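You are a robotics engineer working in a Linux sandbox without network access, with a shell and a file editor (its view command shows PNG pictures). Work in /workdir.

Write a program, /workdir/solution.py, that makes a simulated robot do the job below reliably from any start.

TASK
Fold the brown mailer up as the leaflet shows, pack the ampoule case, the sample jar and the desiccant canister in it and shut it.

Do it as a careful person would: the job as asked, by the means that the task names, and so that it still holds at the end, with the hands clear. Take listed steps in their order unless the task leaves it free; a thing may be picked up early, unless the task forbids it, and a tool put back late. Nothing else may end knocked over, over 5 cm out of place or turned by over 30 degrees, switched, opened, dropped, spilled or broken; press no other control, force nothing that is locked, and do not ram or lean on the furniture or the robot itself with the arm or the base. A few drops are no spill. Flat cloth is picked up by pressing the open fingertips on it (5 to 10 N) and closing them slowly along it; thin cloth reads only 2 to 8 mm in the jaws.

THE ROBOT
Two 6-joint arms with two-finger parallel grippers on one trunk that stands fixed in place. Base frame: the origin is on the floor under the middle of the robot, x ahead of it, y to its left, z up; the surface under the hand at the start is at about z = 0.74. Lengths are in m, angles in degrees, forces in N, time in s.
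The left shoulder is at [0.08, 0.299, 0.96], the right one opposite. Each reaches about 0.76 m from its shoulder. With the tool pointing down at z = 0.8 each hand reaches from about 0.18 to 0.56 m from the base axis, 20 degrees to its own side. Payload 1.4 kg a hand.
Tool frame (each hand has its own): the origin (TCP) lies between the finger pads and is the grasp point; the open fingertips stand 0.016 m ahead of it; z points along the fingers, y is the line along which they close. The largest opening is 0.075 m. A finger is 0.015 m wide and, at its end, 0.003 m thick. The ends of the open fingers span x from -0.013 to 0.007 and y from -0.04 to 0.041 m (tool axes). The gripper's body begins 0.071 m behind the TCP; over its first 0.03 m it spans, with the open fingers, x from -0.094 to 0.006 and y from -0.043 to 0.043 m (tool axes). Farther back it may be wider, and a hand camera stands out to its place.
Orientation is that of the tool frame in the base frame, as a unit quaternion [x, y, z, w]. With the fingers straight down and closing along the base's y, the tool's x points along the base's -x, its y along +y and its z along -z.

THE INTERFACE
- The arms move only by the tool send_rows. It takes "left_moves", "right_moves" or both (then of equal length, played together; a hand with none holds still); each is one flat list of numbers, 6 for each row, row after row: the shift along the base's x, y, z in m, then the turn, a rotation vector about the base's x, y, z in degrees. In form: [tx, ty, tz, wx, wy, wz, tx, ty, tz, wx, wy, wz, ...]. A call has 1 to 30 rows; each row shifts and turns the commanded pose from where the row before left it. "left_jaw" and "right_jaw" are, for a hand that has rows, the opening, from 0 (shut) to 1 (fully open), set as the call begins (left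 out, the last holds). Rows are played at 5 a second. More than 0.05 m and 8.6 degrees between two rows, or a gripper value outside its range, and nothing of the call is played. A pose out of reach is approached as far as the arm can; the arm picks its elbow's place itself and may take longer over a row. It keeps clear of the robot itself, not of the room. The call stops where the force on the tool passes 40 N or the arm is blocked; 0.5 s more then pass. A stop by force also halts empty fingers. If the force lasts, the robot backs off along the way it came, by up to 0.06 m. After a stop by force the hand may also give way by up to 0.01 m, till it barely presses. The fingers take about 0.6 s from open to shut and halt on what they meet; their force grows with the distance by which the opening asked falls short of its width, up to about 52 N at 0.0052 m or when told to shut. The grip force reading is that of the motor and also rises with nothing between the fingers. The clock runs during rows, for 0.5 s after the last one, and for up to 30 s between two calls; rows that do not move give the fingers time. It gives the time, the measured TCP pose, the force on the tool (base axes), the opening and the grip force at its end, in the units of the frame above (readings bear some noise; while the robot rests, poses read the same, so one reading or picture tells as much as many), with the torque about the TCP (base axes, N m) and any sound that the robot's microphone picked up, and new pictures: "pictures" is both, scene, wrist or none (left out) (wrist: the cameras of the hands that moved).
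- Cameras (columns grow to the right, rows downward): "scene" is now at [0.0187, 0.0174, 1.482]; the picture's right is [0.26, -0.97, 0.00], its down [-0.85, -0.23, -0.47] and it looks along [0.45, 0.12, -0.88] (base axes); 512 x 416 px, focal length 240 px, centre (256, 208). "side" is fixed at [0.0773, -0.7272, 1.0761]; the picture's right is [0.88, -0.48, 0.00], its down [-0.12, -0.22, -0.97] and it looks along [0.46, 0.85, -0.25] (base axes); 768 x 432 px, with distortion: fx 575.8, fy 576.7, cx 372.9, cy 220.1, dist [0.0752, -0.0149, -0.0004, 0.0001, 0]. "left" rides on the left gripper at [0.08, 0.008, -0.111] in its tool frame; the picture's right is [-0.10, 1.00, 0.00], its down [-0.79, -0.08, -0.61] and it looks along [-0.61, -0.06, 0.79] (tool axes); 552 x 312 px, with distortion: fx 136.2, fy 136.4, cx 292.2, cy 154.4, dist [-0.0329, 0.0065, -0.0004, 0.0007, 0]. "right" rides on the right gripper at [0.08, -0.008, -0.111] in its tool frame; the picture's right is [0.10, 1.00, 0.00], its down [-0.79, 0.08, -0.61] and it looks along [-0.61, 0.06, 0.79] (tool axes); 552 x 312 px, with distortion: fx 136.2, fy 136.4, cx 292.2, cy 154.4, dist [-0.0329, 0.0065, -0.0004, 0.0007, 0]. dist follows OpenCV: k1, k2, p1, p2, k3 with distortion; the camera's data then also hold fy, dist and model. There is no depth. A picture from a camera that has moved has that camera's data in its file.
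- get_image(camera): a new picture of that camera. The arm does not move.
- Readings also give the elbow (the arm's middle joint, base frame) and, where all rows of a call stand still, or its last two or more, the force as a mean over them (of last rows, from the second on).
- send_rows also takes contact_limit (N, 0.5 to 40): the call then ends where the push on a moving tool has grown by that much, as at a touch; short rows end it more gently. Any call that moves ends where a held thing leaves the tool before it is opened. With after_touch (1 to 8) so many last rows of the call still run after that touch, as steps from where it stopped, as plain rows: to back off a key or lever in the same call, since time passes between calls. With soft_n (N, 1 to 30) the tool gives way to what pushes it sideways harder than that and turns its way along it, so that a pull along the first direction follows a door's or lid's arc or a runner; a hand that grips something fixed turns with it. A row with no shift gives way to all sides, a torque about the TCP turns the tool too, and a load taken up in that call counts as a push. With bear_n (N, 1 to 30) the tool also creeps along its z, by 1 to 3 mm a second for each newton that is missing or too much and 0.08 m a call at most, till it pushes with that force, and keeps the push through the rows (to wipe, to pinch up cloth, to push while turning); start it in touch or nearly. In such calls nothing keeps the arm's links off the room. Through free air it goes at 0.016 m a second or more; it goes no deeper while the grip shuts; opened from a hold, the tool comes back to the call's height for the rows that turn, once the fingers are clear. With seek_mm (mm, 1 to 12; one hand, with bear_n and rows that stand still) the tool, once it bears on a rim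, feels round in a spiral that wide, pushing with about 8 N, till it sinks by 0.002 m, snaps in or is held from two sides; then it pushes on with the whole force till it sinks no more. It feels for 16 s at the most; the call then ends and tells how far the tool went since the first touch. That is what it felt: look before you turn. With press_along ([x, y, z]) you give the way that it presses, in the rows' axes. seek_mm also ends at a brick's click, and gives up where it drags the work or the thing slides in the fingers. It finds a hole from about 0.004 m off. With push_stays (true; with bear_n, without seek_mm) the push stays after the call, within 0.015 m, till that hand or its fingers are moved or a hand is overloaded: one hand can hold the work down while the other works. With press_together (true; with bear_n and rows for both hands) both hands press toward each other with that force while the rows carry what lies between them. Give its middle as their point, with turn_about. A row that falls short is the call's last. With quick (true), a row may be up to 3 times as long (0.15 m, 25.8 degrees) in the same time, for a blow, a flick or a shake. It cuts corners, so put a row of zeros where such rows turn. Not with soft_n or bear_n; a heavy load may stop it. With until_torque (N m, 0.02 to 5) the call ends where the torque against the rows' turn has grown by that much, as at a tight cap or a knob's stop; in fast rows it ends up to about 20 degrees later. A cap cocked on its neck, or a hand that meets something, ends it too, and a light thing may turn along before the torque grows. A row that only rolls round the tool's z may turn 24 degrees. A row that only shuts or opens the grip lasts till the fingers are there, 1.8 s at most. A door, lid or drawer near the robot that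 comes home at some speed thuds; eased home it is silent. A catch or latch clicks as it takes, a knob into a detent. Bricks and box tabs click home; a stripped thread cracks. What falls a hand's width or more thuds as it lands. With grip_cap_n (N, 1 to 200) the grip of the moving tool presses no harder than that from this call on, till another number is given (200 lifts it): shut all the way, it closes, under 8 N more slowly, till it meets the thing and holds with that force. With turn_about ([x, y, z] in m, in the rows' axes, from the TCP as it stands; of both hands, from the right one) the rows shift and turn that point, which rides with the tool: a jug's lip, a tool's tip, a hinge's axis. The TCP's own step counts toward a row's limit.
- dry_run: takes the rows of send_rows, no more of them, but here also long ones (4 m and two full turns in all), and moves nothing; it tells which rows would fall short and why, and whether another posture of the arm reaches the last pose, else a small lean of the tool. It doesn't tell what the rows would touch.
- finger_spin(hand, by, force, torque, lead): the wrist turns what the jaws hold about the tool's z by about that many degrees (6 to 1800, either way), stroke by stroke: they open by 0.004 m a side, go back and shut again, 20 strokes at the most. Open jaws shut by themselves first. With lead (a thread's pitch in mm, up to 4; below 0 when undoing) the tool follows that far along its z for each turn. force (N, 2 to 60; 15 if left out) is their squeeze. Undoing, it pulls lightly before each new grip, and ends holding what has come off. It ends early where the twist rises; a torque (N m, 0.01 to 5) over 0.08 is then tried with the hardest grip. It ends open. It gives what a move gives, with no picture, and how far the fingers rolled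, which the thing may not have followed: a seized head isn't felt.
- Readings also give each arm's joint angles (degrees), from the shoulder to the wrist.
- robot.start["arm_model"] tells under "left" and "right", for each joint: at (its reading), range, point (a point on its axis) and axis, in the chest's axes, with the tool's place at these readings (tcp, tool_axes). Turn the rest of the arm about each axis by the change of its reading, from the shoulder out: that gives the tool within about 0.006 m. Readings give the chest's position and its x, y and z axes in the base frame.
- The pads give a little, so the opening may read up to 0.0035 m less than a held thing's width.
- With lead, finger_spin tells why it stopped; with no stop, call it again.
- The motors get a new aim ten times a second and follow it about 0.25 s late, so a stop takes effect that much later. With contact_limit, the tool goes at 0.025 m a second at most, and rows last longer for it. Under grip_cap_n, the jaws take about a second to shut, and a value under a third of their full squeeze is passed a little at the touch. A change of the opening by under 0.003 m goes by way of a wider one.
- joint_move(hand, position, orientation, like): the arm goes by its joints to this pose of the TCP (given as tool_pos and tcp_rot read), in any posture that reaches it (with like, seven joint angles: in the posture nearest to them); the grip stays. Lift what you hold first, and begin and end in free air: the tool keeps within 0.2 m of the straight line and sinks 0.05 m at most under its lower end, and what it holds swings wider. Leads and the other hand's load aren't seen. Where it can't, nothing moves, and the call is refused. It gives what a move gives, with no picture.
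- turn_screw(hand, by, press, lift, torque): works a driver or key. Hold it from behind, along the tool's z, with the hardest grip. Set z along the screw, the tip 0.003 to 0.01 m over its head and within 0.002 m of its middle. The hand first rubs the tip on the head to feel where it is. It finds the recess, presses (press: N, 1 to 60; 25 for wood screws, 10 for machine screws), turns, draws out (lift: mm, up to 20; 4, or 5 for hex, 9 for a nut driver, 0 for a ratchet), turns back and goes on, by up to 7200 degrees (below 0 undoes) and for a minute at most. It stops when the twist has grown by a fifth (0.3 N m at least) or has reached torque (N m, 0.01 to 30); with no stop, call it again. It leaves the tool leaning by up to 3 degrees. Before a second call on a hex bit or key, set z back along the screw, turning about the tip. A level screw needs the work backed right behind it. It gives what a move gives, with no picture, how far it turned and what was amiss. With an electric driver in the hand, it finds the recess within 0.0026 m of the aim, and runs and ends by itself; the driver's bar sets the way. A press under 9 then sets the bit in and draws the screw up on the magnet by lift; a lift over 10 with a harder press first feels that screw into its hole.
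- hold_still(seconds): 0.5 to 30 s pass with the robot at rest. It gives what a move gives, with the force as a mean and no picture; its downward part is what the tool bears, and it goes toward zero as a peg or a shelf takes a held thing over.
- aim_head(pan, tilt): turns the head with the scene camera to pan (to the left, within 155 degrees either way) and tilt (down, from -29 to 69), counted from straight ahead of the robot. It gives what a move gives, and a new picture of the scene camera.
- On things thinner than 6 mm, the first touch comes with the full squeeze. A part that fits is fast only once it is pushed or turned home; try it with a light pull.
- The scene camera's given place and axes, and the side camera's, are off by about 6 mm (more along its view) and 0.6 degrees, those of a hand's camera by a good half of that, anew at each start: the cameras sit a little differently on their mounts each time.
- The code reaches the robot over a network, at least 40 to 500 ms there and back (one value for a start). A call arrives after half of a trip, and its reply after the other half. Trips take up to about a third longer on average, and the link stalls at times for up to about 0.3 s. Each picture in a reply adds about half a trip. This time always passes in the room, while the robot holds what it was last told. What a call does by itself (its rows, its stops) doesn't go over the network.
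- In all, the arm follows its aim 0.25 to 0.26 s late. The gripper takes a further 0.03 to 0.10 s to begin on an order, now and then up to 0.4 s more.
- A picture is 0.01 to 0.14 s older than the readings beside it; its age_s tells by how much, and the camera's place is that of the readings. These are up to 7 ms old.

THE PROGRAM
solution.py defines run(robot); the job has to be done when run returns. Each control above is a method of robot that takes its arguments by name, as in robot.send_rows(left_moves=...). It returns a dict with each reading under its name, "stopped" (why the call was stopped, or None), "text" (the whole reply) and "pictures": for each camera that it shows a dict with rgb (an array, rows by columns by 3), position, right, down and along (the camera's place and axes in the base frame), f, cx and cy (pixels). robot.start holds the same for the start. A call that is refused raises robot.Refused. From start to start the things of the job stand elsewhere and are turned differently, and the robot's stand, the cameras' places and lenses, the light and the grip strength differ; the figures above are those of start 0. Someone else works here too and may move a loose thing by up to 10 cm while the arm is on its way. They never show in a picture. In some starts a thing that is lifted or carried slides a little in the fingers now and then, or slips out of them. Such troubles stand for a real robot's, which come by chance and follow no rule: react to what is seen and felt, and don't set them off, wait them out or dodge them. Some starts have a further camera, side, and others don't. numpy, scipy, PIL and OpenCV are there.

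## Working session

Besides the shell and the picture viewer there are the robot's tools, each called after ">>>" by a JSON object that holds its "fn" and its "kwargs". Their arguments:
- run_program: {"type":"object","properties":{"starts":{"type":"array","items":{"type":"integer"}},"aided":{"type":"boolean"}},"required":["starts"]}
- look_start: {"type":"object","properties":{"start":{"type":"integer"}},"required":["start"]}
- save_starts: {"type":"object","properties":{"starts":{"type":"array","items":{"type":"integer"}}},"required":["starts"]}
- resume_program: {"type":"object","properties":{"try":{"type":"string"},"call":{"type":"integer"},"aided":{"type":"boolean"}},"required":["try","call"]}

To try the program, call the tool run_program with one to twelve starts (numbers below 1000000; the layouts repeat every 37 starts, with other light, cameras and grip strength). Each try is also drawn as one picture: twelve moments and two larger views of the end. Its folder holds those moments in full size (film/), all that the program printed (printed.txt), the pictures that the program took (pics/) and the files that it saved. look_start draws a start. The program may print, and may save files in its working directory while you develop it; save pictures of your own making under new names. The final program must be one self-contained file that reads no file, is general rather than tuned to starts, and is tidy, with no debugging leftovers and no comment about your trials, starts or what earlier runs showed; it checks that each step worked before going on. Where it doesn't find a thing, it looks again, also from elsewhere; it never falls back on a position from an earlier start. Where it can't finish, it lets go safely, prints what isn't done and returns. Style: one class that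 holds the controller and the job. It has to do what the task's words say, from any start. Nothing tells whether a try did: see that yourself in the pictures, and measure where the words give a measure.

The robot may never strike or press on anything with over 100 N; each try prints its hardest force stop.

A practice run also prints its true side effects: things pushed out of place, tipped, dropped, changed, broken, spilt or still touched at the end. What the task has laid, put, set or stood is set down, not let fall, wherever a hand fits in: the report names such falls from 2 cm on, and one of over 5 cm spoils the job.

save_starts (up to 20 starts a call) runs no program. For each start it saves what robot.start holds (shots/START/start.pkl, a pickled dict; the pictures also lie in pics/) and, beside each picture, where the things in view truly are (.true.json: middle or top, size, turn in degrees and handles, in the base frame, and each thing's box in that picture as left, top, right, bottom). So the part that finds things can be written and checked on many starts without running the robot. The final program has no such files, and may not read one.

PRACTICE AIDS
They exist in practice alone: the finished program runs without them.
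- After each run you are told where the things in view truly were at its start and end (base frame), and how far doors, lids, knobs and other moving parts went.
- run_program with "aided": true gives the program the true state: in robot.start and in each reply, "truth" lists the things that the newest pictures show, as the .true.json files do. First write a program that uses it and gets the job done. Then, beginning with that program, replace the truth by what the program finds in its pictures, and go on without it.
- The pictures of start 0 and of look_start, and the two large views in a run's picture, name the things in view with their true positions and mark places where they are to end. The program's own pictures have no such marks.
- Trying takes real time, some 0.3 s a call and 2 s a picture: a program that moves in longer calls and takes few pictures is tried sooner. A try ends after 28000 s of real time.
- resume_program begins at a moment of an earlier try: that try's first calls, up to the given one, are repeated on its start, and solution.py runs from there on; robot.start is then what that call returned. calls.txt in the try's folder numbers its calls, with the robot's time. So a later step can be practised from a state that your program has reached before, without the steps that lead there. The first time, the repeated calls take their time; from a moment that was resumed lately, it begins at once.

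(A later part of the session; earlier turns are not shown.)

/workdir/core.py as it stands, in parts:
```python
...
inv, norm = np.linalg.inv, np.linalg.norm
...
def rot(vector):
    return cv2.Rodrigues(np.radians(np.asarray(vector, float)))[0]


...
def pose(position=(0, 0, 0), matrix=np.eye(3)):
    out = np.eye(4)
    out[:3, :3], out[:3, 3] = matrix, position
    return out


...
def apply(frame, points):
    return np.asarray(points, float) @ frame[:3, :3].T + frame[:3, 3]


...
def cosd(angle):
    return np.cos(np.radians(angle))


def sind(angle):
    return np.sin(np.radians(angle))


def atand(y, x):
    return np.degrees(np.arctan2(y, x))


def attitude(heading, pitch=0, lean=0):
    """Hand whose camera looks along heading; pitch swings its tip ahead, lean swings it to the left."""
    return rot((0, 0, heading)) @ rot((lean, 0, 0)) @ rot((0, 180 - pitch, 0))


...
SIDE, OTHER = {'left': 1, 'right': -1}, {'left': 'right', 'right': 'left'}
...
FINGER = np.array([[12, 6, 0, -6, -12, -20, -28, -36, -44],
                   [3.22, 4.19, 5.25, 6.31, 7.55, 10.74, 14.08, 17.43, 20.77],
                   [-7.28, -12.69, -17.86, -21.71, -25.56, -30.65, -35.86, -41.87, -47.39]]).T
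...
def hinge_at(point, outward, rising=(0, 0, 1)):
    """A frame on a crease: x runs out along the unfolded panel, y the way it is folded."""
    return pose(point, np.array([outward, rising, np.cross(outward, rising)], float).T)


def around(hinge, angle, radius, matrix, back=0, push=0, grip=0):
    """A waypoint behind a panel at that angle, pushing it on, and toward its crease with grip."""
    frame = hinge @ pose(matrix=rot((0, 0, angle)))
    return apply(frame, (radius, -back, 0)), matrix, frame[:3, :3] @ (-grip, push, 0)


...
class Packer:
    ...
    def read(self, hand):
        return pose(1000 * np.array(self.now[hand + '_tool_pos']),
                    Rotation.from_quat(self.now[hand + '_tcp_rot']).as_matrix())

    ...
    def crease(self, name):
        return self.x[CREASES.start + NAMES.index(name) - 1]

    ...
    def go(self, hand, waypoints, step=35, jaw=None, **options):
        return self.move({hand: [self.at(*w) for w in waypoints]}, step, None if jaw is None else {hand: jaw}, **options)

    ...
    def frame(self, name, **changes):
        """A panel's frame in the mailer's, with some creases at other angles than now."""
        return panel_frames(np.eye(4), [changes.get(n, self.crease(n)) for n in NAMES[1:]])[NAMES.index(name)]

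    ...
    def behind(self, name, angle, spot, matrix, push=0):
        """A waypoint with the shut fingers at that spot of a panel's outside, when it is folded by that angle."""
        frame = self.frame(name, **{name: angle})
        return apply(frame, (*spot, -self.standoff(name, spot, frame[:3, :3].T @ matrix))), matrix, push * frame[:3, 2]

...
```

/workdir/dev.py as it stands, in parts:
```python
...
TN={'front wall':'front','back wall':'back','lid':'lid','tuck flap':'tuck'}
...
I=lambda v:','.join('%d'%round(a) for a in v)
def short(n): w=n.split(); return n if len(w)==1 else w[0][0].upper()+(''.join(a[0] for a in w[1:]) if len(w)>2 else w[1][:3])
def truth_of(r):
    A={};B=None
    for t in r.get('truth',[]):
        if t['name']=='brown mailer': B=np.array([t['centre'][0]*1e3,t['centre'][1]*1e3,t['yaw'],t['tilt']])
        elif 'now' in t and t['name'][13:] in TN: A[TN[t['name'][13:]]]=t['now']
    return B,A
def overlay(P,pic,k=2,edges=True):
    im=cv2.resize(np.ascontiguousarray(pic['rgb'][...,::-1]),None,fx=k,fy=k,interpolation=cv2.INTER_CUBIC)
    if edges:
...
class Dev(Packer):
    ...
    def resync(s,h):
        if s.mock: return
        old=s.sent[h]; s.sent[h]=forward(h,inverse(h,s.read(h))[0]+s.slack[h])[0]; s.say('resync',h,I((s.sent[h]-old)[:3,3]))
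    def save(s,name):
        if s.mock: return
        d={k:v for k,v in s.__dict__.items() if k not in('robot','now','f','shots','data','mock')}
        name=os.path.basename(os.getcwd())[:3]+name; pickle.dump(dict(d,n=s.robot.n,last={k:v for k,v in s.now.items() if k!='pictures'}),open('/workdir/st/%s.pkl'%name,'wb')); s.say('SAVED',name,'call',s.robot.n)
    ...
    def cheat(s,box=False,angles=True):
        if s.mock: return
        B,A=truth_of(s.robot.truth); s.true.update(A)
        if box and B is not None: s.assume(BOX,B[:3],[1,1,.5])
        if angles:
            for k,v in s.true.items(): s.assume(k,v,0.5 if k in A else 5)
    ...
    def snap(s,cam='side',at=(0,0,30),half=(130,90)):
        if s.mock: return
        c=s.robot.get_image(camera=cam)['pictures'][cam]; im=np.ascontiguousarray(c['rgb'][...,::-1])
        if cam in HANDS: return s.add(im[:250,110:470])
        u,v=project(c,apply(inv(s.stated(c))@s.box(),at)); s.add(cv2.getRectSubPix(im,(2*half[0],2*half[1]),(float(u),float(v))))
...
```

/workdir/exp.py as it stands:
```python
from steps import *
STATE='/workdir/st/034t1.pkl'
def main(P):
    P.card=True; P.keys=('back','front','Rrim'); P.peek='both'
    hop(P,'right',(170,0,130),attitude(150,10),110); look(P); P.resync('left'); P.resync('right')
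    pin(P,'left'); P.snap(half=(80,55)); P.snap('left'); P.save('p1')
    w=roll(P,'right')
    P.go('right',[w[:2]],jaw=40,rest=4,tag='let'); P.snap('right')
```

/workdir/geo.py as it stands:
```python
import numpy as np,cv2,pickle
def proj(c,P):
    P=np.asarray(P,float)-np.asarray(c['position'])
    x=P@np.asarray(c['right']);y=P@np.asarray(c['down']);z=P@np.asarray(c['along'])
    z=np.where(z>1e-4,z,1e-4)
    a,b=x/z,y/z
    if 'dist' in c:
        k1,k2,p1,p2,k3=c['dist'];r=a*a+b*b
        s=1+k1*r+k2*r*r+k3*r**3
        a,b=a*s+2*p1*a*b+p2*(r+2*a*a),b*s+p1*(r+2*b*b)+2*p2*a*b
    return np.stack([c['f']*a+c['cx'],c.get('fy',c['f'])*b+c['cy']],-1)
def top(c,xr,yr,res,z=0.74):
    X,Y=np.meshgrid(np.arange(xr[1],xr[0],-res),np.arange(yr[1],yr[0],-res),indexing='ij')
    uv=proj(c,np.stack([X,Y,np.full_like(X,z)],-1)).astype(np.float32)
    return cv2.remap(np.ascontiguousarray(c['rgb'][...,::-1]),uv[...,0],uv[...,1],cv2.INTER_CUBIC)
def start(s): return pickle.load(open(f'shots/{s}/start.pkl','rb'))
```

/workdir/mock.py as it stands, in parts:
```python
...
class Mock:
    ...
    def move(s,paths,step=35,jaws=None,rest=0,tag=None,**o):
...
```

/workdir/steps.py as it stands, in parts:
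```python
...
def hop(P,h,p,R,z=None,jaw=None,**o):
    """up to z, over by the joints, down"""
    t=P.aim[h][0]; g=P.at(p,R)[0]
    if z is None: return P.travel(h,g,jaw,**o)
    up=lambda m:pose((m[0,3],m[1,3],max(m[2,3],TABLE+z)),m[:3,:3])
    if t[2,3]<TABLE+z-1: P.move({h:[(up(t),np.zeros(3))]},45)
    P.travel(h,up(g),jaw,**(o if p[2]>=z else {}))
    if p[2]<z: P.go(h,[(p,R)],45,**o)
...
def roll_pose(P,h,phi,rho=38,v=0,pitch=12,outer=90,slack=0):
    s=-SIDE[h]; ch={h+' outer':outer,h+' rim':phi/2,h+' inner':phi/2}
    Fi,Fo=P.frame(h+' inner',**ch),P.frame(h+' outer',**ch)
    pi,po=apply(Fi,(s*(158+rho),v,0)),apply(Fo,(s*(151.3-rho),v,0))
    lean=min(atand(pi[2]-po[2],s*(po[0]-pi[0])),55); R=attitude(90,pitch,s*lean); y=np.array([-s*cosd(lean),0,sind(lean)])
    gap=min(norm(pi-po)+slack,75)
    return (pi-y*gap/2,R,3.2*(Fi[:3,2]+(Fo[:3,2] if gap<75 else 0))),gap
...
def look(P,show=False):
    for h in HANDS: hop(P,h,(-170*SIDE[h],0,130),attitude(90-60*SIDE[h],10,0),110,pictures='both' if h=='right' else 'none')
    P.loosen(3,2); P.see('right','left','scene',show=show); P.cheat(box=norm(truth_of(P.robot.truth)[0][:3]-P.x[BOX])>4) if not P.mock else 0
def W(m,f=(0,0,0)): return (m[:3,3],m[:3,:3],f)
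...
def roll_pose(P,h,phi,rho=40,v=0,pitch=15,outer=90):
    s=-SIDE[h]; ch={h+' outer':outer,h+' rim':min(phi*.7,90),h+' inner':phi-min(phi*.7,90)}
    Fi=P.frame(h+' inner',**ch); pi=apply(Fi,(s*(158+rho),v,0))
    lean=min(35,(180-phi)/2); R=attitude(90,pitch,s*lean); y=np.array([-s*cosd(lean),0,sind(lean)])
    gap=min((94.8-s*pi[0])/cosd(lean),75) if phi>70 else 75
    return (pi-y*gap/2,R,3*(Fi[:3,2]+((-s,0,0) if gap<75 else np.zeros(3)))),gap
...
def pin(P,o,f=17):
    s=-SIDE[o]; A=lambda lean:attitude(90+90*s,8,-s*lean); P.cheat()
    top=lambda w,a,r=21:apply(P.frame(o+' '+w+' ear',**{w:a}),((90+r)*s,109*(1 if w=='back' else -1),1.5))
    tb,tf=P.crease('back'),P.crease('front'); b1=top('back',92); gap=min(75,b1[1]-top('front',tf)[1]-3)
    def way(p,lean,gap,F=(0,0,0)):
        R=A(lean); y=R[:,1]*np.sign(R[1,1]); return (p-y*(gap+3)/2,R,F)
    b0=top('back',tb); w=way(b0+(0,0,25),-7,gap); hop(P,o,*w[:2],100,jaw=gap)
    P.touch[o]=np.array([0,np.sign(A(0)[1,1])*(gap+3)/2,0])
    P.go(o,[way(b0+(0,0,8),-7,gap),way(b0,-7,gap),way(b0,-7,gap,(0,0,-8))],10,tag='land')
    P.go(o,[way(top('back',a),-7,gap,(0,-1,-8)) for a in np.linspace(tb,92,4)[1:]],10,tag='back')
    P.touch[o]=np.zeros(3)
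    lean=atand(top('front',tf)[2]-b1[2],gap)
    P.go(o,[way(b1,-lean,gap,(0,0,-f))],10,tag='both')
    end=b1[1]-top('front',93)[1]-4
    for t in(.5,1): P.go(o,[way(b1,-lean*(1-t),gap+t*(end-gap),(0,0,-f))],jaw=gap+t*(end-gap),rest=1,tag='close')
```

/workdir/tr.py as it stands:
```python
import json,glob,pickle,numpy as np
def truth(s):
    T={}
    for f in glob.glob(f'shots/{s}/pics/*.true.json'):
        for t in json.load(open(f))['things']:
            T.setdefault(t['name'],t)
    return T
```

```bash
cd /workdir && cat > ears.py <<'E'
import pickle,sys,numpy as np
from dev import *
L=pickle.load(open(sys.argv[1]+'/log.pkl','rb')); n=int(sys.argv[2])
for name,k,r in L:
    n+=1; T={t['name']:t for t in r.get('truth',[])}
    if 'brown mailer' not in T or name!='send_rows': continue
    m=T['brown mailer']; B=pose(np.array(m['centre'])*1e3,rot((0,0,m['yaw'])))
    print(n,*[(short(TN[a[13:]]),I(apply(inv(B),np.array(t['centre'])*1e3)*10),t['now']) for a,t in T.items() if a[13:] in('right back ear','left back ear','right wall top')])
E
python ears.py runs/045_start36 147 | tail -22; python - <<'E'
import pickle
L=pickle.load(open('/workdir/runs/045_start36/log.pkl','rb'))
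print([t for t in L[-3][2]['truth'] if 'top' in t['name']][-1]); print(L[-3][2]['text'][:1500])
E
```

```text
158 ('Lbe', '-845,305,270', 103.2) ('Rrim', '1420,-15,380', 1.2)
159 ('Lbe', '-845,295,270', 102.9) ('Rrim', '1420,-15,380', 1.2)
162 ('Lbe', '-845,295,270', 102.6) ('Rrim', '1420,-15,380', 1.2)
163 ('Lbe', '-845,295,260', 102.6) ('Rrim', '1420,-15,370', 1.2)
164 ('Lbe', '-845,295,250', 102.4) ('Rrim', '960,-7,620', 4.2) ('Rbe', '885,285,270', 93.9)
165 ('Rrim', '940,-6,630', 5.0) ('Lbe', '-855,295,250', 102.3) ('Rbe', '875,285,280', 93.9)
166 ('Rrim', '940,-6,630', 5.5) ('Lbe', '-855,295,260', 102.1) ('Rbe', '885,285,280', 93.9)
167 ('Rrim', '950,-7,630', 5.3) ('Lbe', '-855,295,260', 102.0) ('Rbe', '885,285,280', 93.9)
168 ('Rrim', '900,-6,610', 49.2) ('Lbe', '-845,295,270', 101.9) ('Rbe', '885,285,270', 93.9)
170 ('Rrim', '900,-6,600', 69.0) ('Rbe', '885,285,270', 93.9) ('Lbe', '-845,295,270', 101.9)
171 ('Rrim', '900,-6,600', 69.7) ('Rbe', '885,285,270', 93.9) ('Lbe', '-855,295,270', 101.3)
173 ('Rrim', '900,-1,600', 70.2) ('Rbe', '883,359,320', 93.0) ('Lbe', '-858,370,320', 101.2)
174 ('Rrim', '910,-2,600', 68.7) ('Rbe', '893,359,320', 91.5) ('Lbe', '-848,370,320', 101.2)
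175 ('Rrim', '911,8,590', 66.9) ('Rbe', '893,369,310', 90.3) ('Lbe', '-858,360,310', 101.2)
177 ('Rrim', '911,8,600', 63.7) ('Rbe', '903,369,320', 89.2) ('Lbe', '-858,360,320', 101.2)
178 ('Rrim', '911,8,600', 60.0) ('Rbe', '903,359,320', 89.3) ('Lbe', '-848,360,320', 101.3)
179 ('Rrim', '911,8,600', 60.2) ('Rbe', '903,359,320', 89.3) ('Lbe', '-848,360,320', 101.4)
180 ('Rrim', '900,-1,590', 61.4) ('Rbe', '903,349,310', 90.0) ('Lbe', '-848,360,310', 101.1)
181 ('Rrim', '900,-11,590', 61.2) ('Rbe', '902,339,310', 90.0) ('Lbe', '-848,360,310', 101.1)
182 ('Rrim', '900,4,590', 61.2) ('Rbe', '896,354,310', 90.0) ('Lbe', '-854,345,300', 101.1)
183 ('Rrim', '900,4,600', 61.4) ('Rbe', '906,354,320', 89.9) ('Lbe', '-854,345,310', 101.1)
185 ('Rrim', '920,4,610', 55.9) ('Rbe', '906,354,320', 89.2) ('Lbe', '-854,345,320', 101.1)
{'name': 'brown mailer left wall top', 'centre': [0.401, 0.174, 0.742], 'moves': 'turns', 'axis': [1.0, 0.02, 0.0], 'pivot': [0.401, 0.171, 0.742], 'now': -0.0, 'shut_open': [90.0, 0.0]}
taken
```

View /workdir/v/last.png

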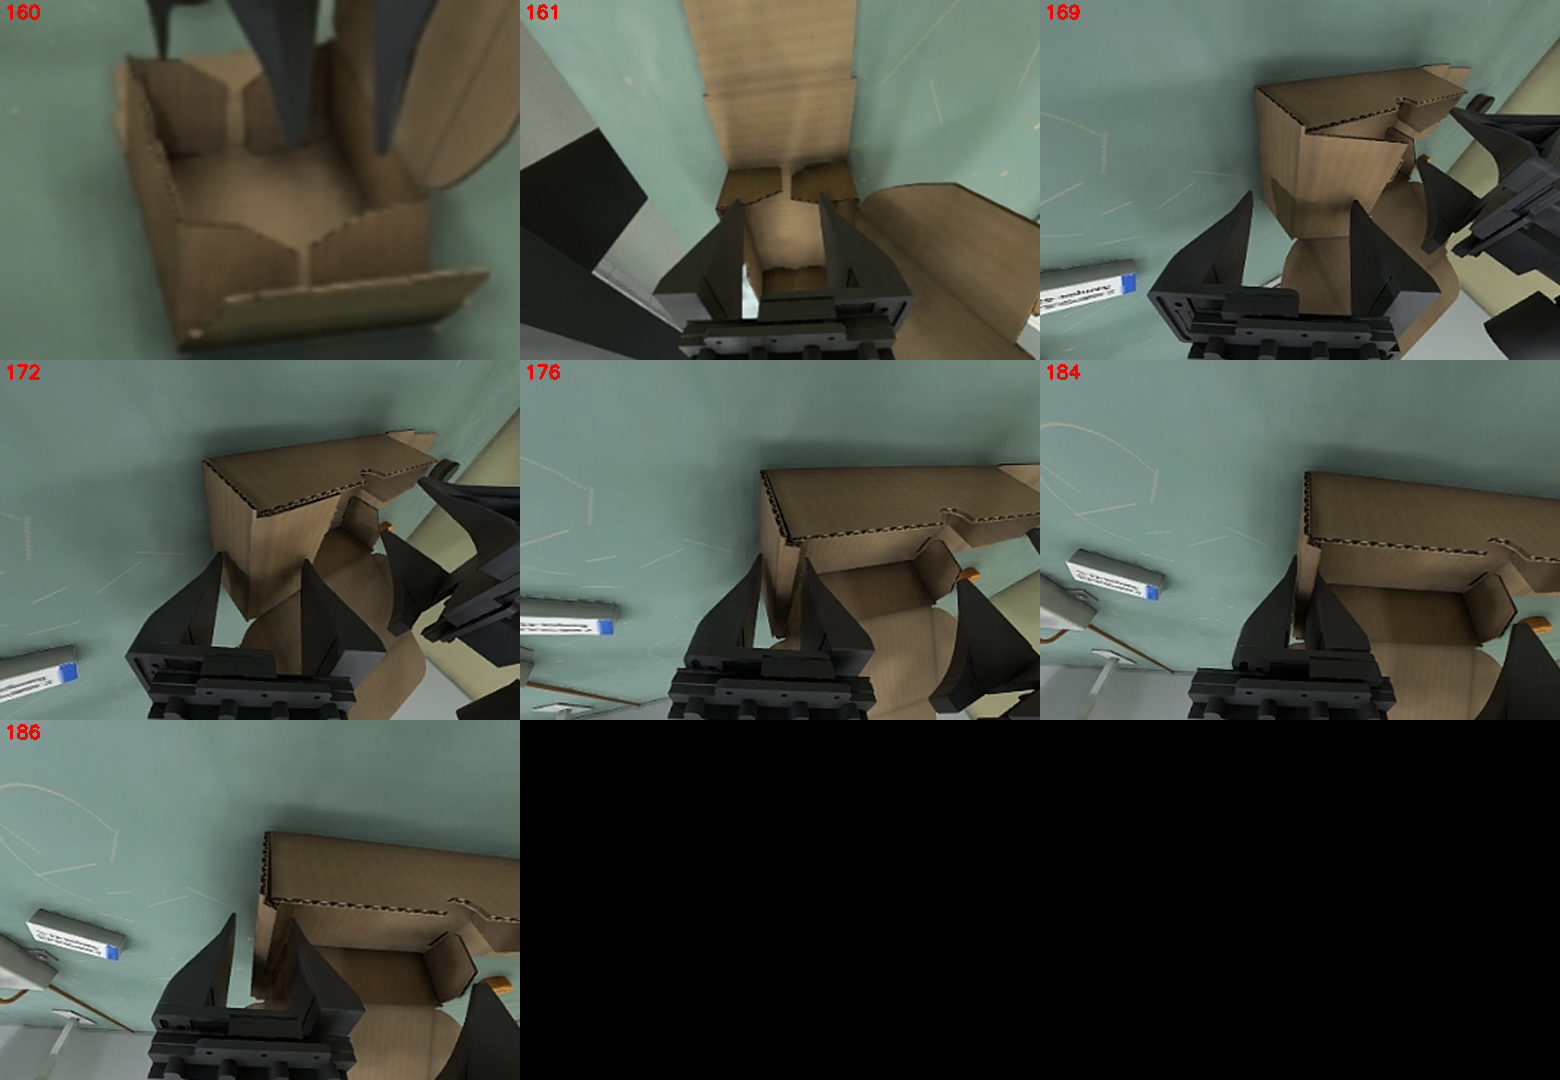

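```bash
cd /workdir && for r in 037 038 039; do echo == $r; cut -c1-150 runs/${r}_start36/out.txt | head -34; done
```

```text
== 037
189 raise R 92,8,24 e 2,-14,-8 F -1,4,-2 g16.1 Rinn=120 Rrim=51 M=406,16,-89/0 
190 front L -50,-47,28 e 0,4,-8 F -1,1,-4 g2.5 front=92 Rinn=119 M=409,15,-90/0 
191 cap R 95,11,25 e 5,-11,-7 F -2,4,-3 g9.7 Rinn=122 Rrim=56 
192 down R 94,12,25 e 4,-10,-7 F -1,3,-10 g9.6 Rinn=121 Rrim=59 M=410,15,-90/0 
195 free back=81 front=91 Lout=0 Rinn=119 Rrim=60 M=401,17,-86/0
200 ear L -119,1,11 e -29,-29,-27 F -2,-2,11 Rrim=61 M=402,17,-87/0 
201 square L -121,-6,4 e -31,-28,-27 F -3,-7,13  
204 off L -120,-30,50 e -30,-30,-27 F -4,-4,18 g24.0 M=403,17,-87/0 
SAVED 037q3 call 204
205 cap R 91,9,24 e 1,-13,-8 F -1,3,-10 g9.5  
206 down14 R 91,10,23 e 1,-12,-9 F 0,3,-16 g9.6 Rinn=118 
207 down21 R 90,10,17 e 0,-12,-15 F 1,1,-19 g9.8 Rrim=62 
212 over L 57,-73,48 e -31,-37,-26 F 57,29,-55 M=404,17,-87/0 
214 seat L 57,-70,45 e -31,-34,-22 F 58,29,-62 M=405,15,-88/0 
215 seat L 56,-69,45 e -32,-33,-22 F 58,28,-69 front=92 
216 seat L 55,-70,43 e -33,-34,-24 F 59,27,-77 M=406,15,-88/0 
218 seat L 52,-74,32 e -36,-38,-35 F -1,0,3 Rrim=61 stopped in row 4 (left hand): the arm was blocked; the commanded pose is now the measured one
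220 up L 53,-38,82 e -5,-2,-13 F 0,0,2 Rinn=119 M=418,5,-91/1 
221 let R 96,23,28 e 6,1,-4 F 0,-1,2 g30.0 front=81 Rbe=89 Rfe=89 Rinn=104 Rout=89 Rrim=52 M=420,1,-90/5 
== 038
167 up R 99,-5,101 e 2,-5,-4 F -1,0,3 Rinn=4 Rout=86 Rrim=4 M=405,16,-89/0 
170 roll70 R 89,7,48 e 7,-5,-9 F -2,0,-1 g74.7 back=77 Rbe=97 Rinn=15 Rout=90 Rrim=64 
171 roll90 R 72,7,44 e 1,-5,-3 F -3,1,-2 g58.2 back=78 Rbe=108 Rinn=18 Rrim=74 
  RESUMED
174 roll R 81,7,20 e -9,-5,1 F 3,0,-1 g22.8 Lout=0 Rbe=89 Rfe=92 Rinn=107 Rout=89 Rrim=55 M=403,20,-89/0 
176 raise R 83,10,28 e -7,-12,-2 F 2,2,1 g19.5 front=92 Lout=1 Rfe=91 Rinn=110 Rrim=54 M=404,21,-88/3 
177 front L -54,-48,20 e -4,3,-15 F -1,0,1 g3.1 back=79 Lout=2 M=407,21,-89/2 
178 cap R 85,14,29 e -5,-8,-1 F 2,1,1 g13.4 Rbe=90 Rfe=90 Rinn=117 Rout=90 Rrim=55 
179 down R 86,13,24 e -4,-9,-6 F 2,0,-4 g10.0 back=80 Lout=1 Rinn=122 Rrim=56 M=407,22,-90/1 
182 free Lout=0 Rinn=121 Rrim=59 M=404,21,-89/1
187 ear L -89,30,38 e 0,0,0 F 0,0,0 g2.1 back=81 Lbe=88 Rinn=120 M=403,20,-88/1 
188 square L -86,29,34 e 3,7,2 F -1,-3,-3 g2.9 Rrim=60 M=402,19,-87/0 
191 off L -88,1,76 e 1,0,-2 F 0,-1,1 g24.4 Lbe=87 M=401,19,-87/1 
SAVED 038q3 call 191
192 cap R 90,10,22 e 0,-12,-8 F 1,1,-5 g8.4 M=403,20,-88/0 
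193 down14 R 91,11,22 e 1,-11,-8 F 1,0,-12 g8.4 front=91 
194 down21 R 91,11,22 e 1,-11,-8 F 1,0,-18 g8.4 Rinn=119 
199 over L 87,-39,74 e -1,-3,0 F 3,2,-2  
201 seat L 85,-41,62 e -3,-5,-5 F 2,1,-7  
202 seat L 84,-38,64 e -4,-2,-3 F 5,2,-16  
204 seat L 84,-41,60 e -4,-5,-7 F 0,0,2 M=404,20,-88/0 stopped in row 4 (left hand): the arm was blocked; the commanded pose is now the measured one
206 seat L 86,-40,60 e -2,-4,-7 F -1,0,2 front=92 Rrim=61 M=404,19,-88/0 stopped in row 8 (left hand): the arm was blocked; the commanded pose is now 
208 up L 52,-42,76 e -6,-6,-19 F -2,-2,6  
209 let R 92,21,24 e 2,-1,-6 F 0,-1,3 g29.8 front=81 Rbe=89 Rfe=89 Rinn=101 Rout=88 Rrim=54 M=409,11,-86/0 
== 039
167 up R 99,-4,101 e 2,-4,-4 F -1,0,3 back=77 Rinn=3 Rout=86 Rrim=4 M=405,16,-89/0 
170 roll70 R 90,-7,48 e 8,-7,-10 F -2,0,-1 g74.5 Rbe=96 Rinn=17 Rout=90 Rrim=64 
171 press4 R 86,-5,49 e -3,-5,-3 F 2,0,-3 g54.9 Rbe=101 Rinn=18 Rout=87 Rrim=76 
172 press8 R 89,-5,46 e -5,-5,-8 F 3,-1,-5 g40.2 Rbe=87 Rinn=60 Rout=83 Rrim=56 
173 press12 R 93,-9,34 e -2,-9,-21 F 7,-4,-3 g30.4 Rbe=89 Rinn=98 Rout=89 Rrim=54 M=404,15,-89/0 
174 press22 R 92,-11,31 e -4,-11,-23 F 9,-5,-12 g30.8 Rinn=97 Rrim=57 
175 held back=78 Rinn=94 Rrim=61 M=404,14,-90/0
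177 roll100 R 88,-12,34 e 2,-12,-20 F -3,-4,-1 g22.4 Rinn=95 Rrim=62 M=404,13,-90/0 
178 roll115 R 87,-22,25 e 4,-22,-24 F -1,-2,1 g24.9 Rinn=98 Rrim=61 
179 roll130 R 88,-24,20 e 5,-24,-22 F -1,0,-1 g26.0 back=79 Rrim=60 
180 roll145 R 89,-23,17 e 6,-23,-18 F 0,1,-1 g24.7 Rinn=102 Rrim=59 
  RESUMED
183 roll160 R 91,-20,13 e 7,-20,-15 F 0,1,-1 g19.8 back=80 Rinn=108 Rrim=60 
184 roll172 R 93,-19,12 e 6,-19,-9 F 0,2,-3 g14.5 Rbe=90 Rfe=90 Rinn=113 Rout=90 
185 roll180 R 95,-19,12 e 5,-19,-4 F 0,4,-4 g9.2 back=81 Rinn=118 Rrim=61 
187 squeeze R 93,-18,11 e 3,-18,-5 F 0,3,-14 g9.2 Rinn=117 Rrim=62 
188 let R 88,-7,8 e -2,-7,-8 F 1,0,3 g30.0 Rbe=89 Rinn=105 Rout=89 Rrim=57 
```

```bash
cd /workdir && python - <<'E'
s=open('/workdir/dev.py').read()
s=s.replace("""    return B,A
def overlay""","""    for t in r.get('truth',[]):
        w=t['name'].split()[-2:]
        if w[1]=='ear' and w[0] not in A and B is not None:
            a=np.array(t['axis'])*np.sign(t['axis'][2]); A[w[0]]=atand(a[2],(a@rot((0,0,B[2])))[1]*(1 if w[0]=='back' else -1))
    return B,A
def overlay""")
open('/workdir/dev.py','w').write(s)
s=open('/workdir/steps.py').read()
s=s.replace("A=lambda lean:attitude(90+90*s,8,-s*lean); P.cheat()","A=lambda lean:attitude(90+90*s,2,-s*lean); P.cheat()")
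s=s.replace("b1=top('back',92)","b1=top('back',88)").replace("np.linspace(tb,92,4)","np.linspace(tb,88,4)").replace("top('front',93)[1]-4","top('front',90)[1]-3")
s+='''def roll2(P,h,o=None,rho=12):
    s=-SIDE[h]; a0=P.crease(h+' outer'); H=hinge_at((93.3*s,0,1.5),(s,0,0)); L=attitude(90,15,28*s)
    p=around(H,a0-14,118,L,4); hop(P,h,p[0]+(15*s,0,30),L,110,jaw=0)
    P.go(h,[(p[0]+(15*s,0,0),L),p]+[around(H,a,r,L,4,1.3) for a,r in((a0,110),(65,108),(80,108),(90,108))],step=25,tag='up',braced=o)
    def on(rim,inner,rho,lean,f):
        F=P.frame(h+' inner',**{h+' outer':90,h+' rim':rim,h+' inner':inner}); return apply(F,(s*(158+rho),0,-1.5*cosd(rim+inner+lean))),attitude(90,15,s*lean),f*F[:3,2]
    P.go(h,[on(a,12,44,l,2.4) for a,l in((10,35),(30,35),(50,30))],step=15,tag='50',braced=o)
    P.go(h,[on(58,10,30,15,3),on(62,8,rho,8,5)],step=10,tag='slide',braced=o); P.snap(h)
    for a,f in((75,7),(88,8),(100,9),(105,13)): P.go(h,[on(a,10,rho,0,f)],step=10,tag='rim%d'%a,braced=o)
    P.snap(h); P.now=P.robot.hold_still(seconds=5)
    P.go(h,[on(80,6,rho,0,3),on(55,3,rho,0,0),((88*s,0,85),attitude(90,15))],step=10,tag='off'); P.save('r1')
    w,g=roll_pose(P,h,55); P.go(h,[(w[0]+(0,0,25),w[1])],jaw=75,rest=1); P.go(h,[w],step=15,tag='roll55')
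    for phi in(80,100,120,135,150,165,180):
        w,g=roll_pose(P,h,phi); P.go(h,[w],jaw=min(75,g+3),step=10,tag='roll%d'%phi,braced=o)
        if phi in(120,): P.snap(h)
    P.go(h,[w],jaw=0,rest=3,tag='squeeze'); P.snap(h); return w
'''
s=s.replace("h+' rim':min(phi*.7,90),h+' inner':phi-min(phi*.7,90)}","h+' rim':min(phi*.85,90),h+' inner':phi-min(phi*.85,90)}")
open('/workdir/steps.py','w').write(s)
E
sed -i "s/w=roll(P,'right')/w=roll2(P,'right')/; s/; P.snap(half=(80,55)); P.snap('left')//" exp.py; python mock.py 36 | tail -n +8
```

```text
up r:Rinn=-3
slide arms=24
rim75 arms=-7 cmd=6
rim88 arms=-9 cmd=8
rim100 arms=-10 cmd=8
rim105 arms=-10 cmd=13
off arms=-9 cmd=2
[('r', array([87., -0., 92.]))] arms=30 cmd=18
roll165 arms=28
roll180 arms=7 cmd=11 r:Rbe=3
squeeze arms=7 cmd=11 r:Rfe=1 r:Rbe=-1
let arms=7 cmd=11 r:Rout=1
time 48
```

```bash
cd /workdir && sed -i 's/A=lambda lean:attitude(90+90\*s,2,-s\*lean)/A=lambda lean:attitude(90+90*s,9,-s*lean)/; s/on(a,10,rho,0,f)/on(a,10,rho,14,f)/; s/on(62,8,rho,8,5)/on(62,8,rho,14,5)/; s/on(80,6,rho,0,3),on(55,3,rho,0,0),((88\*s,0,85),attitude(90,15))/on(80,6,rho,14,3),on(55,3,rho,14,0),((92*s,0,88),attitude(90,15,20*s))/' steps.py; python mock.py 36 | tail -n +8
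```

```text
up r:Rinn=-3
roll180 arms=34 r:Rbe=3
squeeze arms=34 r:Rfe=1 r:Rbe=-1
let arms=34 r:Rout=1
time 48
```

>>> {"fn": "resume_program", "kwargs": {"try": "034_start36", "call": 147, "aided": true}}

```text
start 36: the program ran to its end; ended at 347 s after 39 calls; force stops 0; side effects: sample box left front ear is still touched; picture: runs/046_start36/film.png
truly, at the start (base frame, m): brown mailer middle [0.416, 0.098, 0.741], turned -179.0 degrees; ampoule case middle [0.468, -0.249, 0.749], turned -117.0 degrees; brown mailer inside top [0.416, 0.094, 0.743], turned -179.0 degrees; sample jar middle [0.409, 0.336, 0.752], turned 157.0 degrees; desiccant canister middle [0.53, 0.244, 0.748], turned 15.0 degrees; brown mailer right lid wing middle [0.314, -0.068, 0.741], turned to 0.0 degrees (shut 90.0, open 0.0); brown mailer lid middle [0.417, -0.067, 0.741], turned to -0.0 degrees (shut 90.0, open 0.0); brown mailer tuck flap middle [0.418, -0.144, 0.741], turned to -0.0 degrees (shut 90.0, open 0.0); brown mailer right back ear middle [0.303, 0.015, 0.741], turned to 0.0 degrees (shut 90.0, open 0.0); brown mailer back wall middle [0.416, 0.015, 0.741], turned to -0.0 degrees (shut 90.0, open 0.0); brown mailer right front ear middle [0.301, 0.178, 0.741], turned to -0.0 degrees (shut 90.0, open 0.0); brown mailer right outer wall middle [0.293, 0.097, 0.741], turned to -0.0 degrees (shut 90.0, open 0.0); brown mailer right wall top middle [0.261, 0.096, 0.741], turned to -0.0 degrees (shut 90.0, open 0.0); brown mailer right inner wall middle [0.229, 0.096, 0.741], turned to -0.0 degrees (shut 90.0, open 0.0); brown mailer left lid wing middle [0.52, -0.066, 0.741], turned to 0.0 degrees (shut 90.0, open 0.0); brown mailer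 front wall middle [0.415, 0.18, 0.741], turned to 0.0 degrees (shut 90.0, open 0.0)
truly, at the end (base frame, m): brown mailer middle [0.422, -0.003, 0.743], turned -97.0 degrees; ampoule case middle [0.468, -0.244, 0.749], turned -116.0 degrees; brown mailer inside top [0.426, -0.004, 0.744], turned -97.0 degrees; sample jar middle [0.409, 0.336, 0.752], turned 157.0 degrees; desiccant canister middle [0.509, 0.263, 0.748], turned -14.0 degrees; brown mailer left front ear middle [0.374, 0.1, 0.777], turned to 73.0 degrees (shut 90.0, open 0.0); brown mailer right outer wall middle [0.408, -0.121, 0.757], turned to 29.0 degrees (shut 90.0, open 0.0); brown mailer right back ear middle [0.45, -0.101, 0.777], turned to 80.7 degrees (shut 90.0, open 0.0); brown mailer right front ear middle [0.349, -0.098, 0.775], turned to 57.1 degrees (shut 90.0, open 0.0); brown mailer left outer wall middle [0.436, 0.119, 0.743], turned to 0.3 degrees (shut 90.0, open 0.0); brown mailer right wall top middle [0.404, -0.149, 0.773], turned to 1.0 degrees (shut 90.0, open 0.0); brown mailer left wall top middle [0.44, 0.151, 0.743], turned to -0.0 degrees (shut 90.0, open 0.0); brown mailer front wall middle [0.347, 0.006, 0.761], turned to 42.9 degrees (shut 90.0, open 0.0); brown mailer left inner wall middle [0.444, 0.182, 0.743], turned to -0.0 degrees (shut 90.0, open 0.0); brown mailer back wall middle [0.484, -0.01, 0.772], turned to 72.3 degrees (shut 90.0, open 0.0); brown mailer right inner wall middle [0.4, -0.176, 0.789], turned to 1.1 degrees (shut 90.0, open 0.0)
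truly, parts that move: brown mailer right lid wing turns from 90 (shut) to 0 (open) degrees: 0 at the start, 0 to 0.9 on the way, 0.1 at the end; brown mailer lid turns from 90 (shut) to 0 (open) degrees: -0 at the start, -28.4 to -0 on the way, -28.4 at the end; brown mailer tuck flap turns from 90 (shut) to 0 (open) degrees: -0 at the start, -1.3 to -0 on the way, -1.3 at the end; brown mailer right back ear turns from 90 (shut) to 0 (open) degrees: 0 at the start, 0 to 101.3 on the way, 80.7 at the end; brown mailer back wall turns from 90 (shut) to 0 (open) degrees: -0 at the start, -0 to 92.6 on the way, 72.3 at the end; brown mailer right front ear turns from 90 (shut) to 0 (open) degrees: -0 at the start, -0 to 90.6 on the way, 57.1 at the end; brown mailer right outer wall turns from 90 (shut) to 0 (open) degrees: -0 at the start, -0 to 37.8 on the way, 29 at the end; brown mailer right wall top turns from 90 (shut) to 0 (open) degrees: -0 at the start, -0 to 1.2 on the way, 1 at the end
```

```bash
cd /workdir && cut -c1-220 v/last.txt | tail -n +7 | head -70
```

```text
155 land L -88,3,67 e -2,-8,2 F 0,0,-8 g74.4 back=77 Lbe=102 M=403,17,-89/0 
156 back L -88,-18,59 e -2,-15,-3 F -1,0,-6 g74.8 back=93 
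157 both L -94,-27,54 e -8,-24,-5 F 0,2,-17 g74.9 back=84 front=68 Lbe=101 Lfe=89 Lout=2 M=403,17,-89/2 
158 close L -100,-32,29 e -14,-31,-28 F 0,1,-6 g70.0 back=94 front=50 Lfe=81 Lout=1 Rout=37 M=412,6,-101/19 
159 close L -100,-31,26 e -14,-32,-32 F 0,1,-5 g64.9 back=99 front=51 M=413,4,-103/25 
SAVED 046p1 call 159
162 up R 91,2,111 e -6,2,2 F 1,0,1 back=104 front=52 Lbe=100 Rwin=1 M=429,19,-95/27 
163 50 R 51,-5,79 e 1,-5,-7 F -1,0,0 back=79 front=50 M=435,23,-91/25 
164 slide R 81,-11,53 e 4,-11,-16 F 0,-1,1 back=104 Rfe=88 
166 rim75 R 89,-18,40 e 15,-18,-24 F 0,-1,1 Rfe=71 
167 rim88 R 99,-23,29 e 25,-23,-30 F 0,0,0 Rfe=48 M=435,23,-92/25 
168 rim100 R 106,-25,22 e 31,-25,-33 F 1,0,0 Rfe=40 Rout=30 M=432,15,-93/25 
169 rim105 R 126,-36,10 e 50,-36,-43 F 0,0,-2 back=77 front=43 Lfe=72 Lout=0 Rfe=34 Rout=20 M=422,-4,-97/3 
172 off R 91,2,87 e -1,2,-1 F 0,0,0 back=75 front=42 Rfe=57 Rout=29 Rwin=0 M=421,-4,-97/1 
SAVED 046r1 call 172
174 roll55 R 85,-7,59 e -2,-7,-8 F 1,0,0 g74.6 front=43 Lfe=73 
175 roll80 R 65,-6,49 e -6,-6,-5 F -1,1,-1 g59.7 back=74 M=421,-3,-97/1 
176 roll100 R 71,-9,28 e 0,-9,-10 F -1,0,0 g61.7  
177 roll120 R 73,-7,19 e 0,-7,-9 F 0,0,1 g53.9  
179 roll135 R 78,-4,18 e 2,-4,-7 F -1,0,0 g43.7  
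180 roll150 R 83,-3,16 e 3,-3,-5 F -1,0,0 g33.8 back=73 Rbe=96 
181 roll165 R 87,-2,17 e 2,-2,-3 F 0,0,0 g22.6 Rbe=101 M=422,-3,-97/1 
182 roll180 R 89,0,21 e 0,0,1 F 0,1,-1 g12.7 back=72 
183 squeeze R 89,1,21 e 0,1,1 F -1,1,-1 Rbe=95 
185 let R 89,1,21 e -1,1,1 F 0,1,-1 g39.9 Rbe=81 
```

```bash
cd /workdir && cat > t9.py <<'E'
from core import *
def mask(P):
    m=np.zeros((500,900),np.uint8); cv2.fillPoly(m,[np.round((np.array(P)+(110,10))*4).astype(np.int32)],1); return m
ear=np.array([(0,2.5),(45,3),(48,6),(48,40),(28,54.5),(0,55.5)])
def E(th,t):
    c,s=cosd(90-th),sind(90-th); r,z=ear.T; return mask(np.c_[t*(54-(r*c-z*s)),1.5+z*c+r*s])
fin=np.array([(6,16),(-6,16)]+[(x,z) for z,_,x in FINGER]+[(6,-44)])-(1,16)
def F(v,z,p):
    R=attitude(90,p); return mask([(R@(x,0,zz))[1:]+(v,z) for x,zz in fin])
for th in(74,78,82,86,91):
  for p in(20,35):
    for z in(12,17):
      print(th,p,z,[(v,int((F(v,z,p)&E(th,-1)).sum()/16),int((F(v,z,p)&E(th,1)).sum()/16)) for v in(-4,0,4,8,12,16)])
E
python t9.py
```

```text
74 20 12 [(-4, 157, 0), (0, 18, 0), (4, 0, 89), (8, 0, 243), (12, 0, 408), (16, 0, 583)]
74 20 17 [(-4, 89, 0), (0, 0, 0), (4, 0, 39), (8, 0, 183), (12, 0, 338), (16, 0, 502)]
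74 35 12 [(-4, 545, 0), (0, 373, 0), (4, 217, 0), (8, 98, 41), (12, 26, 154), (16, 0, 308)]
74 35 17 [(-4, 398, 0), (0, 235, 0), (4, 110, 0), (8, 32, 29), (12, 0, 135), (16, 0, 284)]
78 20 12 [(-4, 218, 0), (0, 67, 18), (4, 0, 152), (8, 0, 314), (12, 0, 486), (16, 0, 668)]
78 20 17 [(-4, 146, 0), (0, 23, 0), (4, 0, 95), (8, 0, 239), (12, 0, 395), (16, 0, 556)]
78 35 12 [(-4, 613, 0), (0, 429, 0), (4, 265, 3), (8, 136, 86), (12, 49, 234), (16, 5, 394)]
78 35 17 [(-4, 456, 0), (0, 284, 0), (4, 149, 1), (8, 57, 62), (12, 8, 200), (16, 0, 346)]
82 20 12 [(-4, 273, 0), (0, 113, 62), (4, 17, 205), (8, 0, 369), (12, 0, 547), (16, 0, 725)]
82 20 17 [(-4, 194, 0), (0, 59, 29), (4, 1, 142), (8, 0, 284), (12, 0, 442), (16, 0, 598)]
82 35 12 [(-4, 662, 0), (0, 476, 0), (4, 307, 16), (8, 169, 145), (12, 71, 299), (16, 15, 460)]
82 35 17 [(-4, 498, 0), (0, 327, 0), (4, 184, 4), (8, 81, 113), (12, 19, 252), (16, 0, 391)]
86 20 12 [(-4, 323, 14), (0, 155, 102), (4, 43, 250), (8, 0, 416), (12, 0, 599), (16, 0, 763)]
86 20 17 [(-4, 236, 2), (0, 96, 62), (4, 15, 183), (8, 0, 326), (12, 0, 485), (16, 0, 633)]
86 35 12 [(-4, 701, 0), (0, 513, 0), (4, 346, 58), (8, 203, 196), (12, 92, 353), (16, 24, 504)]
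86 35 17 [(-4, 533, 0), (0, 365, 0), (4, 219, 42), (8, 103, 159), (12, 30, 296), (16, 0, 430)]
91 20 12 [(-4, 384, 51), (0, 212, 159), (4, 84, 308), (8, 14, 477), (12, 0, 656), (16, 0, 800)]
91 20 17 [(-4, 292, 27), (0, 147, 111), (4, 45, 236), (8, 1, 382), (12, 0, 539), (16, 0, 662)]
91 35 12 [(-4, 743, 0), (0, 558, 11), (4, 390, 121), (8, 246, 257), (12, 125, 412), (16, 40, 558)]
91 35 17 [(-4, 574, 0), (0, 409, 7), (4, 262, 98), (8, 138, 215), (12, 47, 350), (16, 4, 477)]
```

```bash
cd /workdir && cat >> steps.py <<'E'
def both_ears(P,o,f=18,cap=8,z=13):
    s=-SIDE[o]; R=attitude(90,35,8*s); u=lambda z:(89+.14*(z-25))*s
    R=attitude(90,35); p=lambda z:(88.5*s,8.5,z)
    hop(P,o,(88.5*s,-8,80),R,100,jaw=40)
    P.go(o,[((88.5*s,2,40),R),(p(z),R)],20,tag='deep'); P.go(o,[(p(z),R)],jaw=0,rest=6,grip_cap_n=cap,tag='light')
    for k in(f/2,f): P.go(o,[(p(z-6),R,(0,0,-k))],10,rest=2,tag='drag')
def push_front(P,h,f=5):
    s=-SIDE[h]; R=attitude(90+30*s,30,20*s); spot=(60*s,-100); a=P.crease('front')
    hop(P,h,(110*s,-110,80),R,100,jaw=0)
    P.go(h,[P.behind('front',a-25,spot,R),P.behind('front',a,spot,R,1),P.behind('front',91,spot,R,f)],15,rest=2,tag='front',braced=OTHER[h])
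    P.go(h,[P.behind('front',85,spot,R),P.behind('front',60,spot,R),((110*s,-110,80),R)],20,tag='off')
def push_back(P,h,f=5):
    s=-SIDE[h]; name=h+' back ear'; th=P.crease('back')
    G=lambda a:pose(apply(P.frame(name,**{'back':a,name:91}),(120*s,86,1.5)),rot((a-90,0,0))@attitude(90,20,12*s))
    g=G(th); a=g@pose((0,0,-45)); hop(P,h,a[:3,3],a[:3,:3],100,jaw=36)
    P.go(h,[W(g)],15); P.go(h,[W(g)],jaw=0,rest=1,tag='ear')
    P.go(h,[W(G(a),(0,-k*.8,-k*.6)) for a,k in((85,f/2),(91,f))],15,tag='square',rest=3,braced=OTHER[h]); g=G(90)
    P.go(h,[W(g)],15); P.go(h,[W(g)],jaw=24,rest=1); P.go(h,[W(g@pose((0,0,-50)))],tag='off')
E
cat > exp.py <<'E'
from steps import *
STATE='/workdir/st/034t1.pkl'
def main(P):
    P.card=True; P.keys=('back','front','Rrim'); P.peek='wrist'
    hop(P,'right',(170,0,130),attitude(150,10),110); look(P); P.resync('left'); P.resync('right')
    both_ears(P,'left'); P.snap(half=(80,55)); P.cheat()
    if P.crease('front')<88: push_front(P,'right',7)
    if P.crease('back')<88: push_back(P,'right',9)
    P.move({'left':[P.aim['left']]},jaws={'left':0},rest=2,grip_cap_n=200,tag='hard'); P.cheat(); P.save('p1')
    if not P.mock and min(P.crease('front'),P.crease('back'))<86: return
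    w=roll2(P,'right','left')
    P.go('right',[w[:2]],jaw=40,rest=4,tag='let'); P.snap('right')
E
python mock.py 36
```

```text
[('r', array([ 15., -59., 110.]))] arms=38 rreach=10 rlim=11
[('r', array([170.,   0., 130.]))] rlim=19
light l:Lfe=-2 l:Lbe=3
drag l:Lfe=-2 l:Lbe=2 l:floor=2 l:Lout=3
drag l:floor=2 l:Lfe=-2 l:Lbe=2 l:Lout=3
front rplate=8 r:front=-2
off rplate=13 r:front=-3
ear r:Rbe=-3
square r:Rbe=-3
[('r', array([89., 24., 34.]))] r:Rbe=-3
hard l:floor=2 l:Lfe=-2 l:Lbe=2 l:Lout=3
up r:Rinn=-3
roll180 r:Rbe=3
squeeze r:Rfe=1 r:Rbe=-1
let r:Rout=1
time 72
```

>>> {"fn": "resume_program", "kwargs": {"try": "034_start36", "call": 147, "aided": true}}

```text
start 36: the program ran to its end; ended at 314 s after 12 calls; force stops 1, the hardest at 40 N; side effects: sample box left front ear is still touched; sample box left back ear is still touched; picture: runs/047_start36/film.png
truly, at the start (base frame, m): brown mailer middle [0.416, 0.098, 0.741], turned -179.0 degrees; ampoule case middle [0.468, -0.249, 0.749], turned -117.0 degrees; brown mailer inside top [0.416, 0.094, 0.743], turned -179.0 degrees; sample jar middle [0.409, 0.336, 0.752], turned 157.0 degrees; desiccant canister middle [0.53, 0.244, 0.748], turned 15.0 degrees; brown mailer right lid wing middle [0.314, -0.068, 0.741], turned to 0.0 degrees (shut 90.0, open 0.0); brown mailer lid middle [0.417, -0.067, 0.741], turned to -0.0 degrees (shut 90.0, open 0.0); brown mailer tuck flap middle [0.418, -0.144, 0.741], turned to -0.0 degrees (shut 90.0, open 0.0); brown mailer right back ear middle [0.303, 0.015, 0.741], turned to 0.0 degrees (shut 90.0, open 0.0); brown mailer back wall middle [0.416, 0.015, 0.741], turned to -0.0 degrees (shut 90.0, open 0.0); brown mailer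 right front ear middle [0.301, 0.178, 0.741], turned to -0.0 degrees (shut 90.0, open 0.0); brown mailer right outer wall middle [0.293, 0.097, 0.741], turned to -0.0 degrees (shut 90.0, open 0.0); brown mailer right wall top middle [0.261, 0.096, 0.741], turned to -0.0 degrees (shut 90.0, open 0.0); brown mailer right inner wall middle [0.229, 0.096, 0.741], turned to -0.0 degrees (shut 90.0, open 0.0); brown mailer left lid wing middle [0.52, -0.066, 0.741], turned to 0.0 degrees (shut 90.0, open 0.0); brown mailer front wall middle [0.415, 0.18, 0.741], turned to 0.0 degrees (shut 90.0, open 0.0)
truly, at the end (base frame, m): brown mailer middle [0.418, 0.022, 0.741], turned -81.0 degrees; ampoule case middle [0.468, -0.244, 0.749], turned -116.0 degrees; brown mailer inside top [0.422, 0.022, 0.743], turned -81.0 degrees; sample jar middle [0.409, 0.336, 0.752], turned 157.0 degrees; desiccant canister middle [0.509, 0.263, 0.748], turned -14.0 degrees; brown mailer left front ear middle [0.373, 0.1, 0.771], turned to 102.5 degrees (shut 90.0, open 0.0); brown mailer left back ear middle [0.442, 0.11, 0.773], turned to 106.0 degrees (shut 90.0, open 0.0); brown mailer left outer wall middle [0.399, 0.143, 0.742], turned to 0.5 degrees (shut 90.0, open 0.0); brown mailer left wall top middle [0.394, 0.175, 0.742], turned to -0.0 degrees (shut 90.0, open 0.0); brown mailer front wall middle [0.363, 0.013, 0.77], turned to 86.3 degrees (shut 90.0, open 0.0); brown mailer right inner wall middle [0.444, -0.143, 0.799], turned to 1.2 degrees (shut 90.0, open 0.0); brown mailer back wall middle [0.478, 0.031, 0.77], turned to 78.0 degrees (shut 90.0, open 0.0); brown mailer left inner wall middle [0.389, 0.206, 0.742], turned to -0.0 degrees (shut 90.0, open 0.0); brown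 mailer right wall top middle [0.44, -0.119, 0.779], turned to 1.1 degrees (shut 90.0, open 0.0); brown mailer left lid wing middle [0.501, 0.139, 0.839], turned to -0.0 degrees (shut 90.0, open 0.0); brown mailer right front ear middle [0.4, -0.072, 0.771], turned to 90.6 degrees (shut 90.0, open 0.0)
truly, parts that move: brown mailer right lid wing turns from 90 (shut) to 0 (open) degrees: 0 at the start, 0 to 0 on the way, 0 at the end; brown mailer lid turns from 90 (shut) to 0 (open) degrees: -0 at the start, -28.4 to -0 on the way, -28.4 at the end; brown mailer tuck flap turns from 90 (shut) to 0 (open) degrees: -0 at the start, -1.3 to -0 on the way, -1.3 at the end; brown mailer right back ear turns from 90 (shut) to 0 (open) degrees: 0 at the start, 0 to 94 on the way, 94 at the end; brown mailer back wall turns from 90 (shut) to 0 (open) degrees: -0 at the start, -0 to 78 on the way, 78 at the end; brown mailer right front ear turns from 90 (shut) to 0 (open) degrees: -0 at the start, -0 to 90.6 on the way, 90.6 at the end; brown mailer right outer wall turns from 90 (shut) to 0 (open) degrees: -0 at the start, -0 to 37.8 on the way, 37.6 at the end; brown mailer right wall top turns from 90 (shut) to 0 (open) degrees: -0 at the start, -0 to 1.2 on the way, 1.1 at the end
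```

```bash
cd /workdir && cut -c1-220 v/last.txt | tail -n +7 | head -70
```

```text
155 deep L -94,3,14 e -5,-5,1 F 0,1,-1 g39.9 M=403,17,-89/0 
156 light L -92,5,14 e -4,-3,1 F 0,0,0 g2.4 Lbe=94 Lfe=89 M=404,18,-90/0 
157 drag L -92,7,16 e -4,-2,9 F 1,2,-13 g2.4 front=79 
158 drag L -81,8,7 e 7,0,0 F 0,0,0 g2.8 back=78 front=86 Lbe=106 Lfe=102 M=418,22,-81/0 stopped in row 4 (left hand): the force on the tool passed its limit at 40 N (the readings are from after the stop); the commanded p
, step, None if jaw is None else {hand: jaw}, **options)
           ~~~~~~~~~^^^^^^^^^^^^^^^^^^^^^^^^^^^^^^^^^^^^^^^^^^^^^^^^^^^^^^^^^^^^^^^^^^^^^^^^^^^^^^^^^^^^^^^^^^^^^^^^^
  File "/workdir/dev.py", line 71, in move
    if why and s.strict and not a: raise Setback(why)
                                   ^^^^^^^^^^^^^^^^^^
core.Setback: stopped in row 4 (left hand): the force on the tool passed its limit at 40 N (the readings are from after the stop); the commanded pose is now the measured one
```

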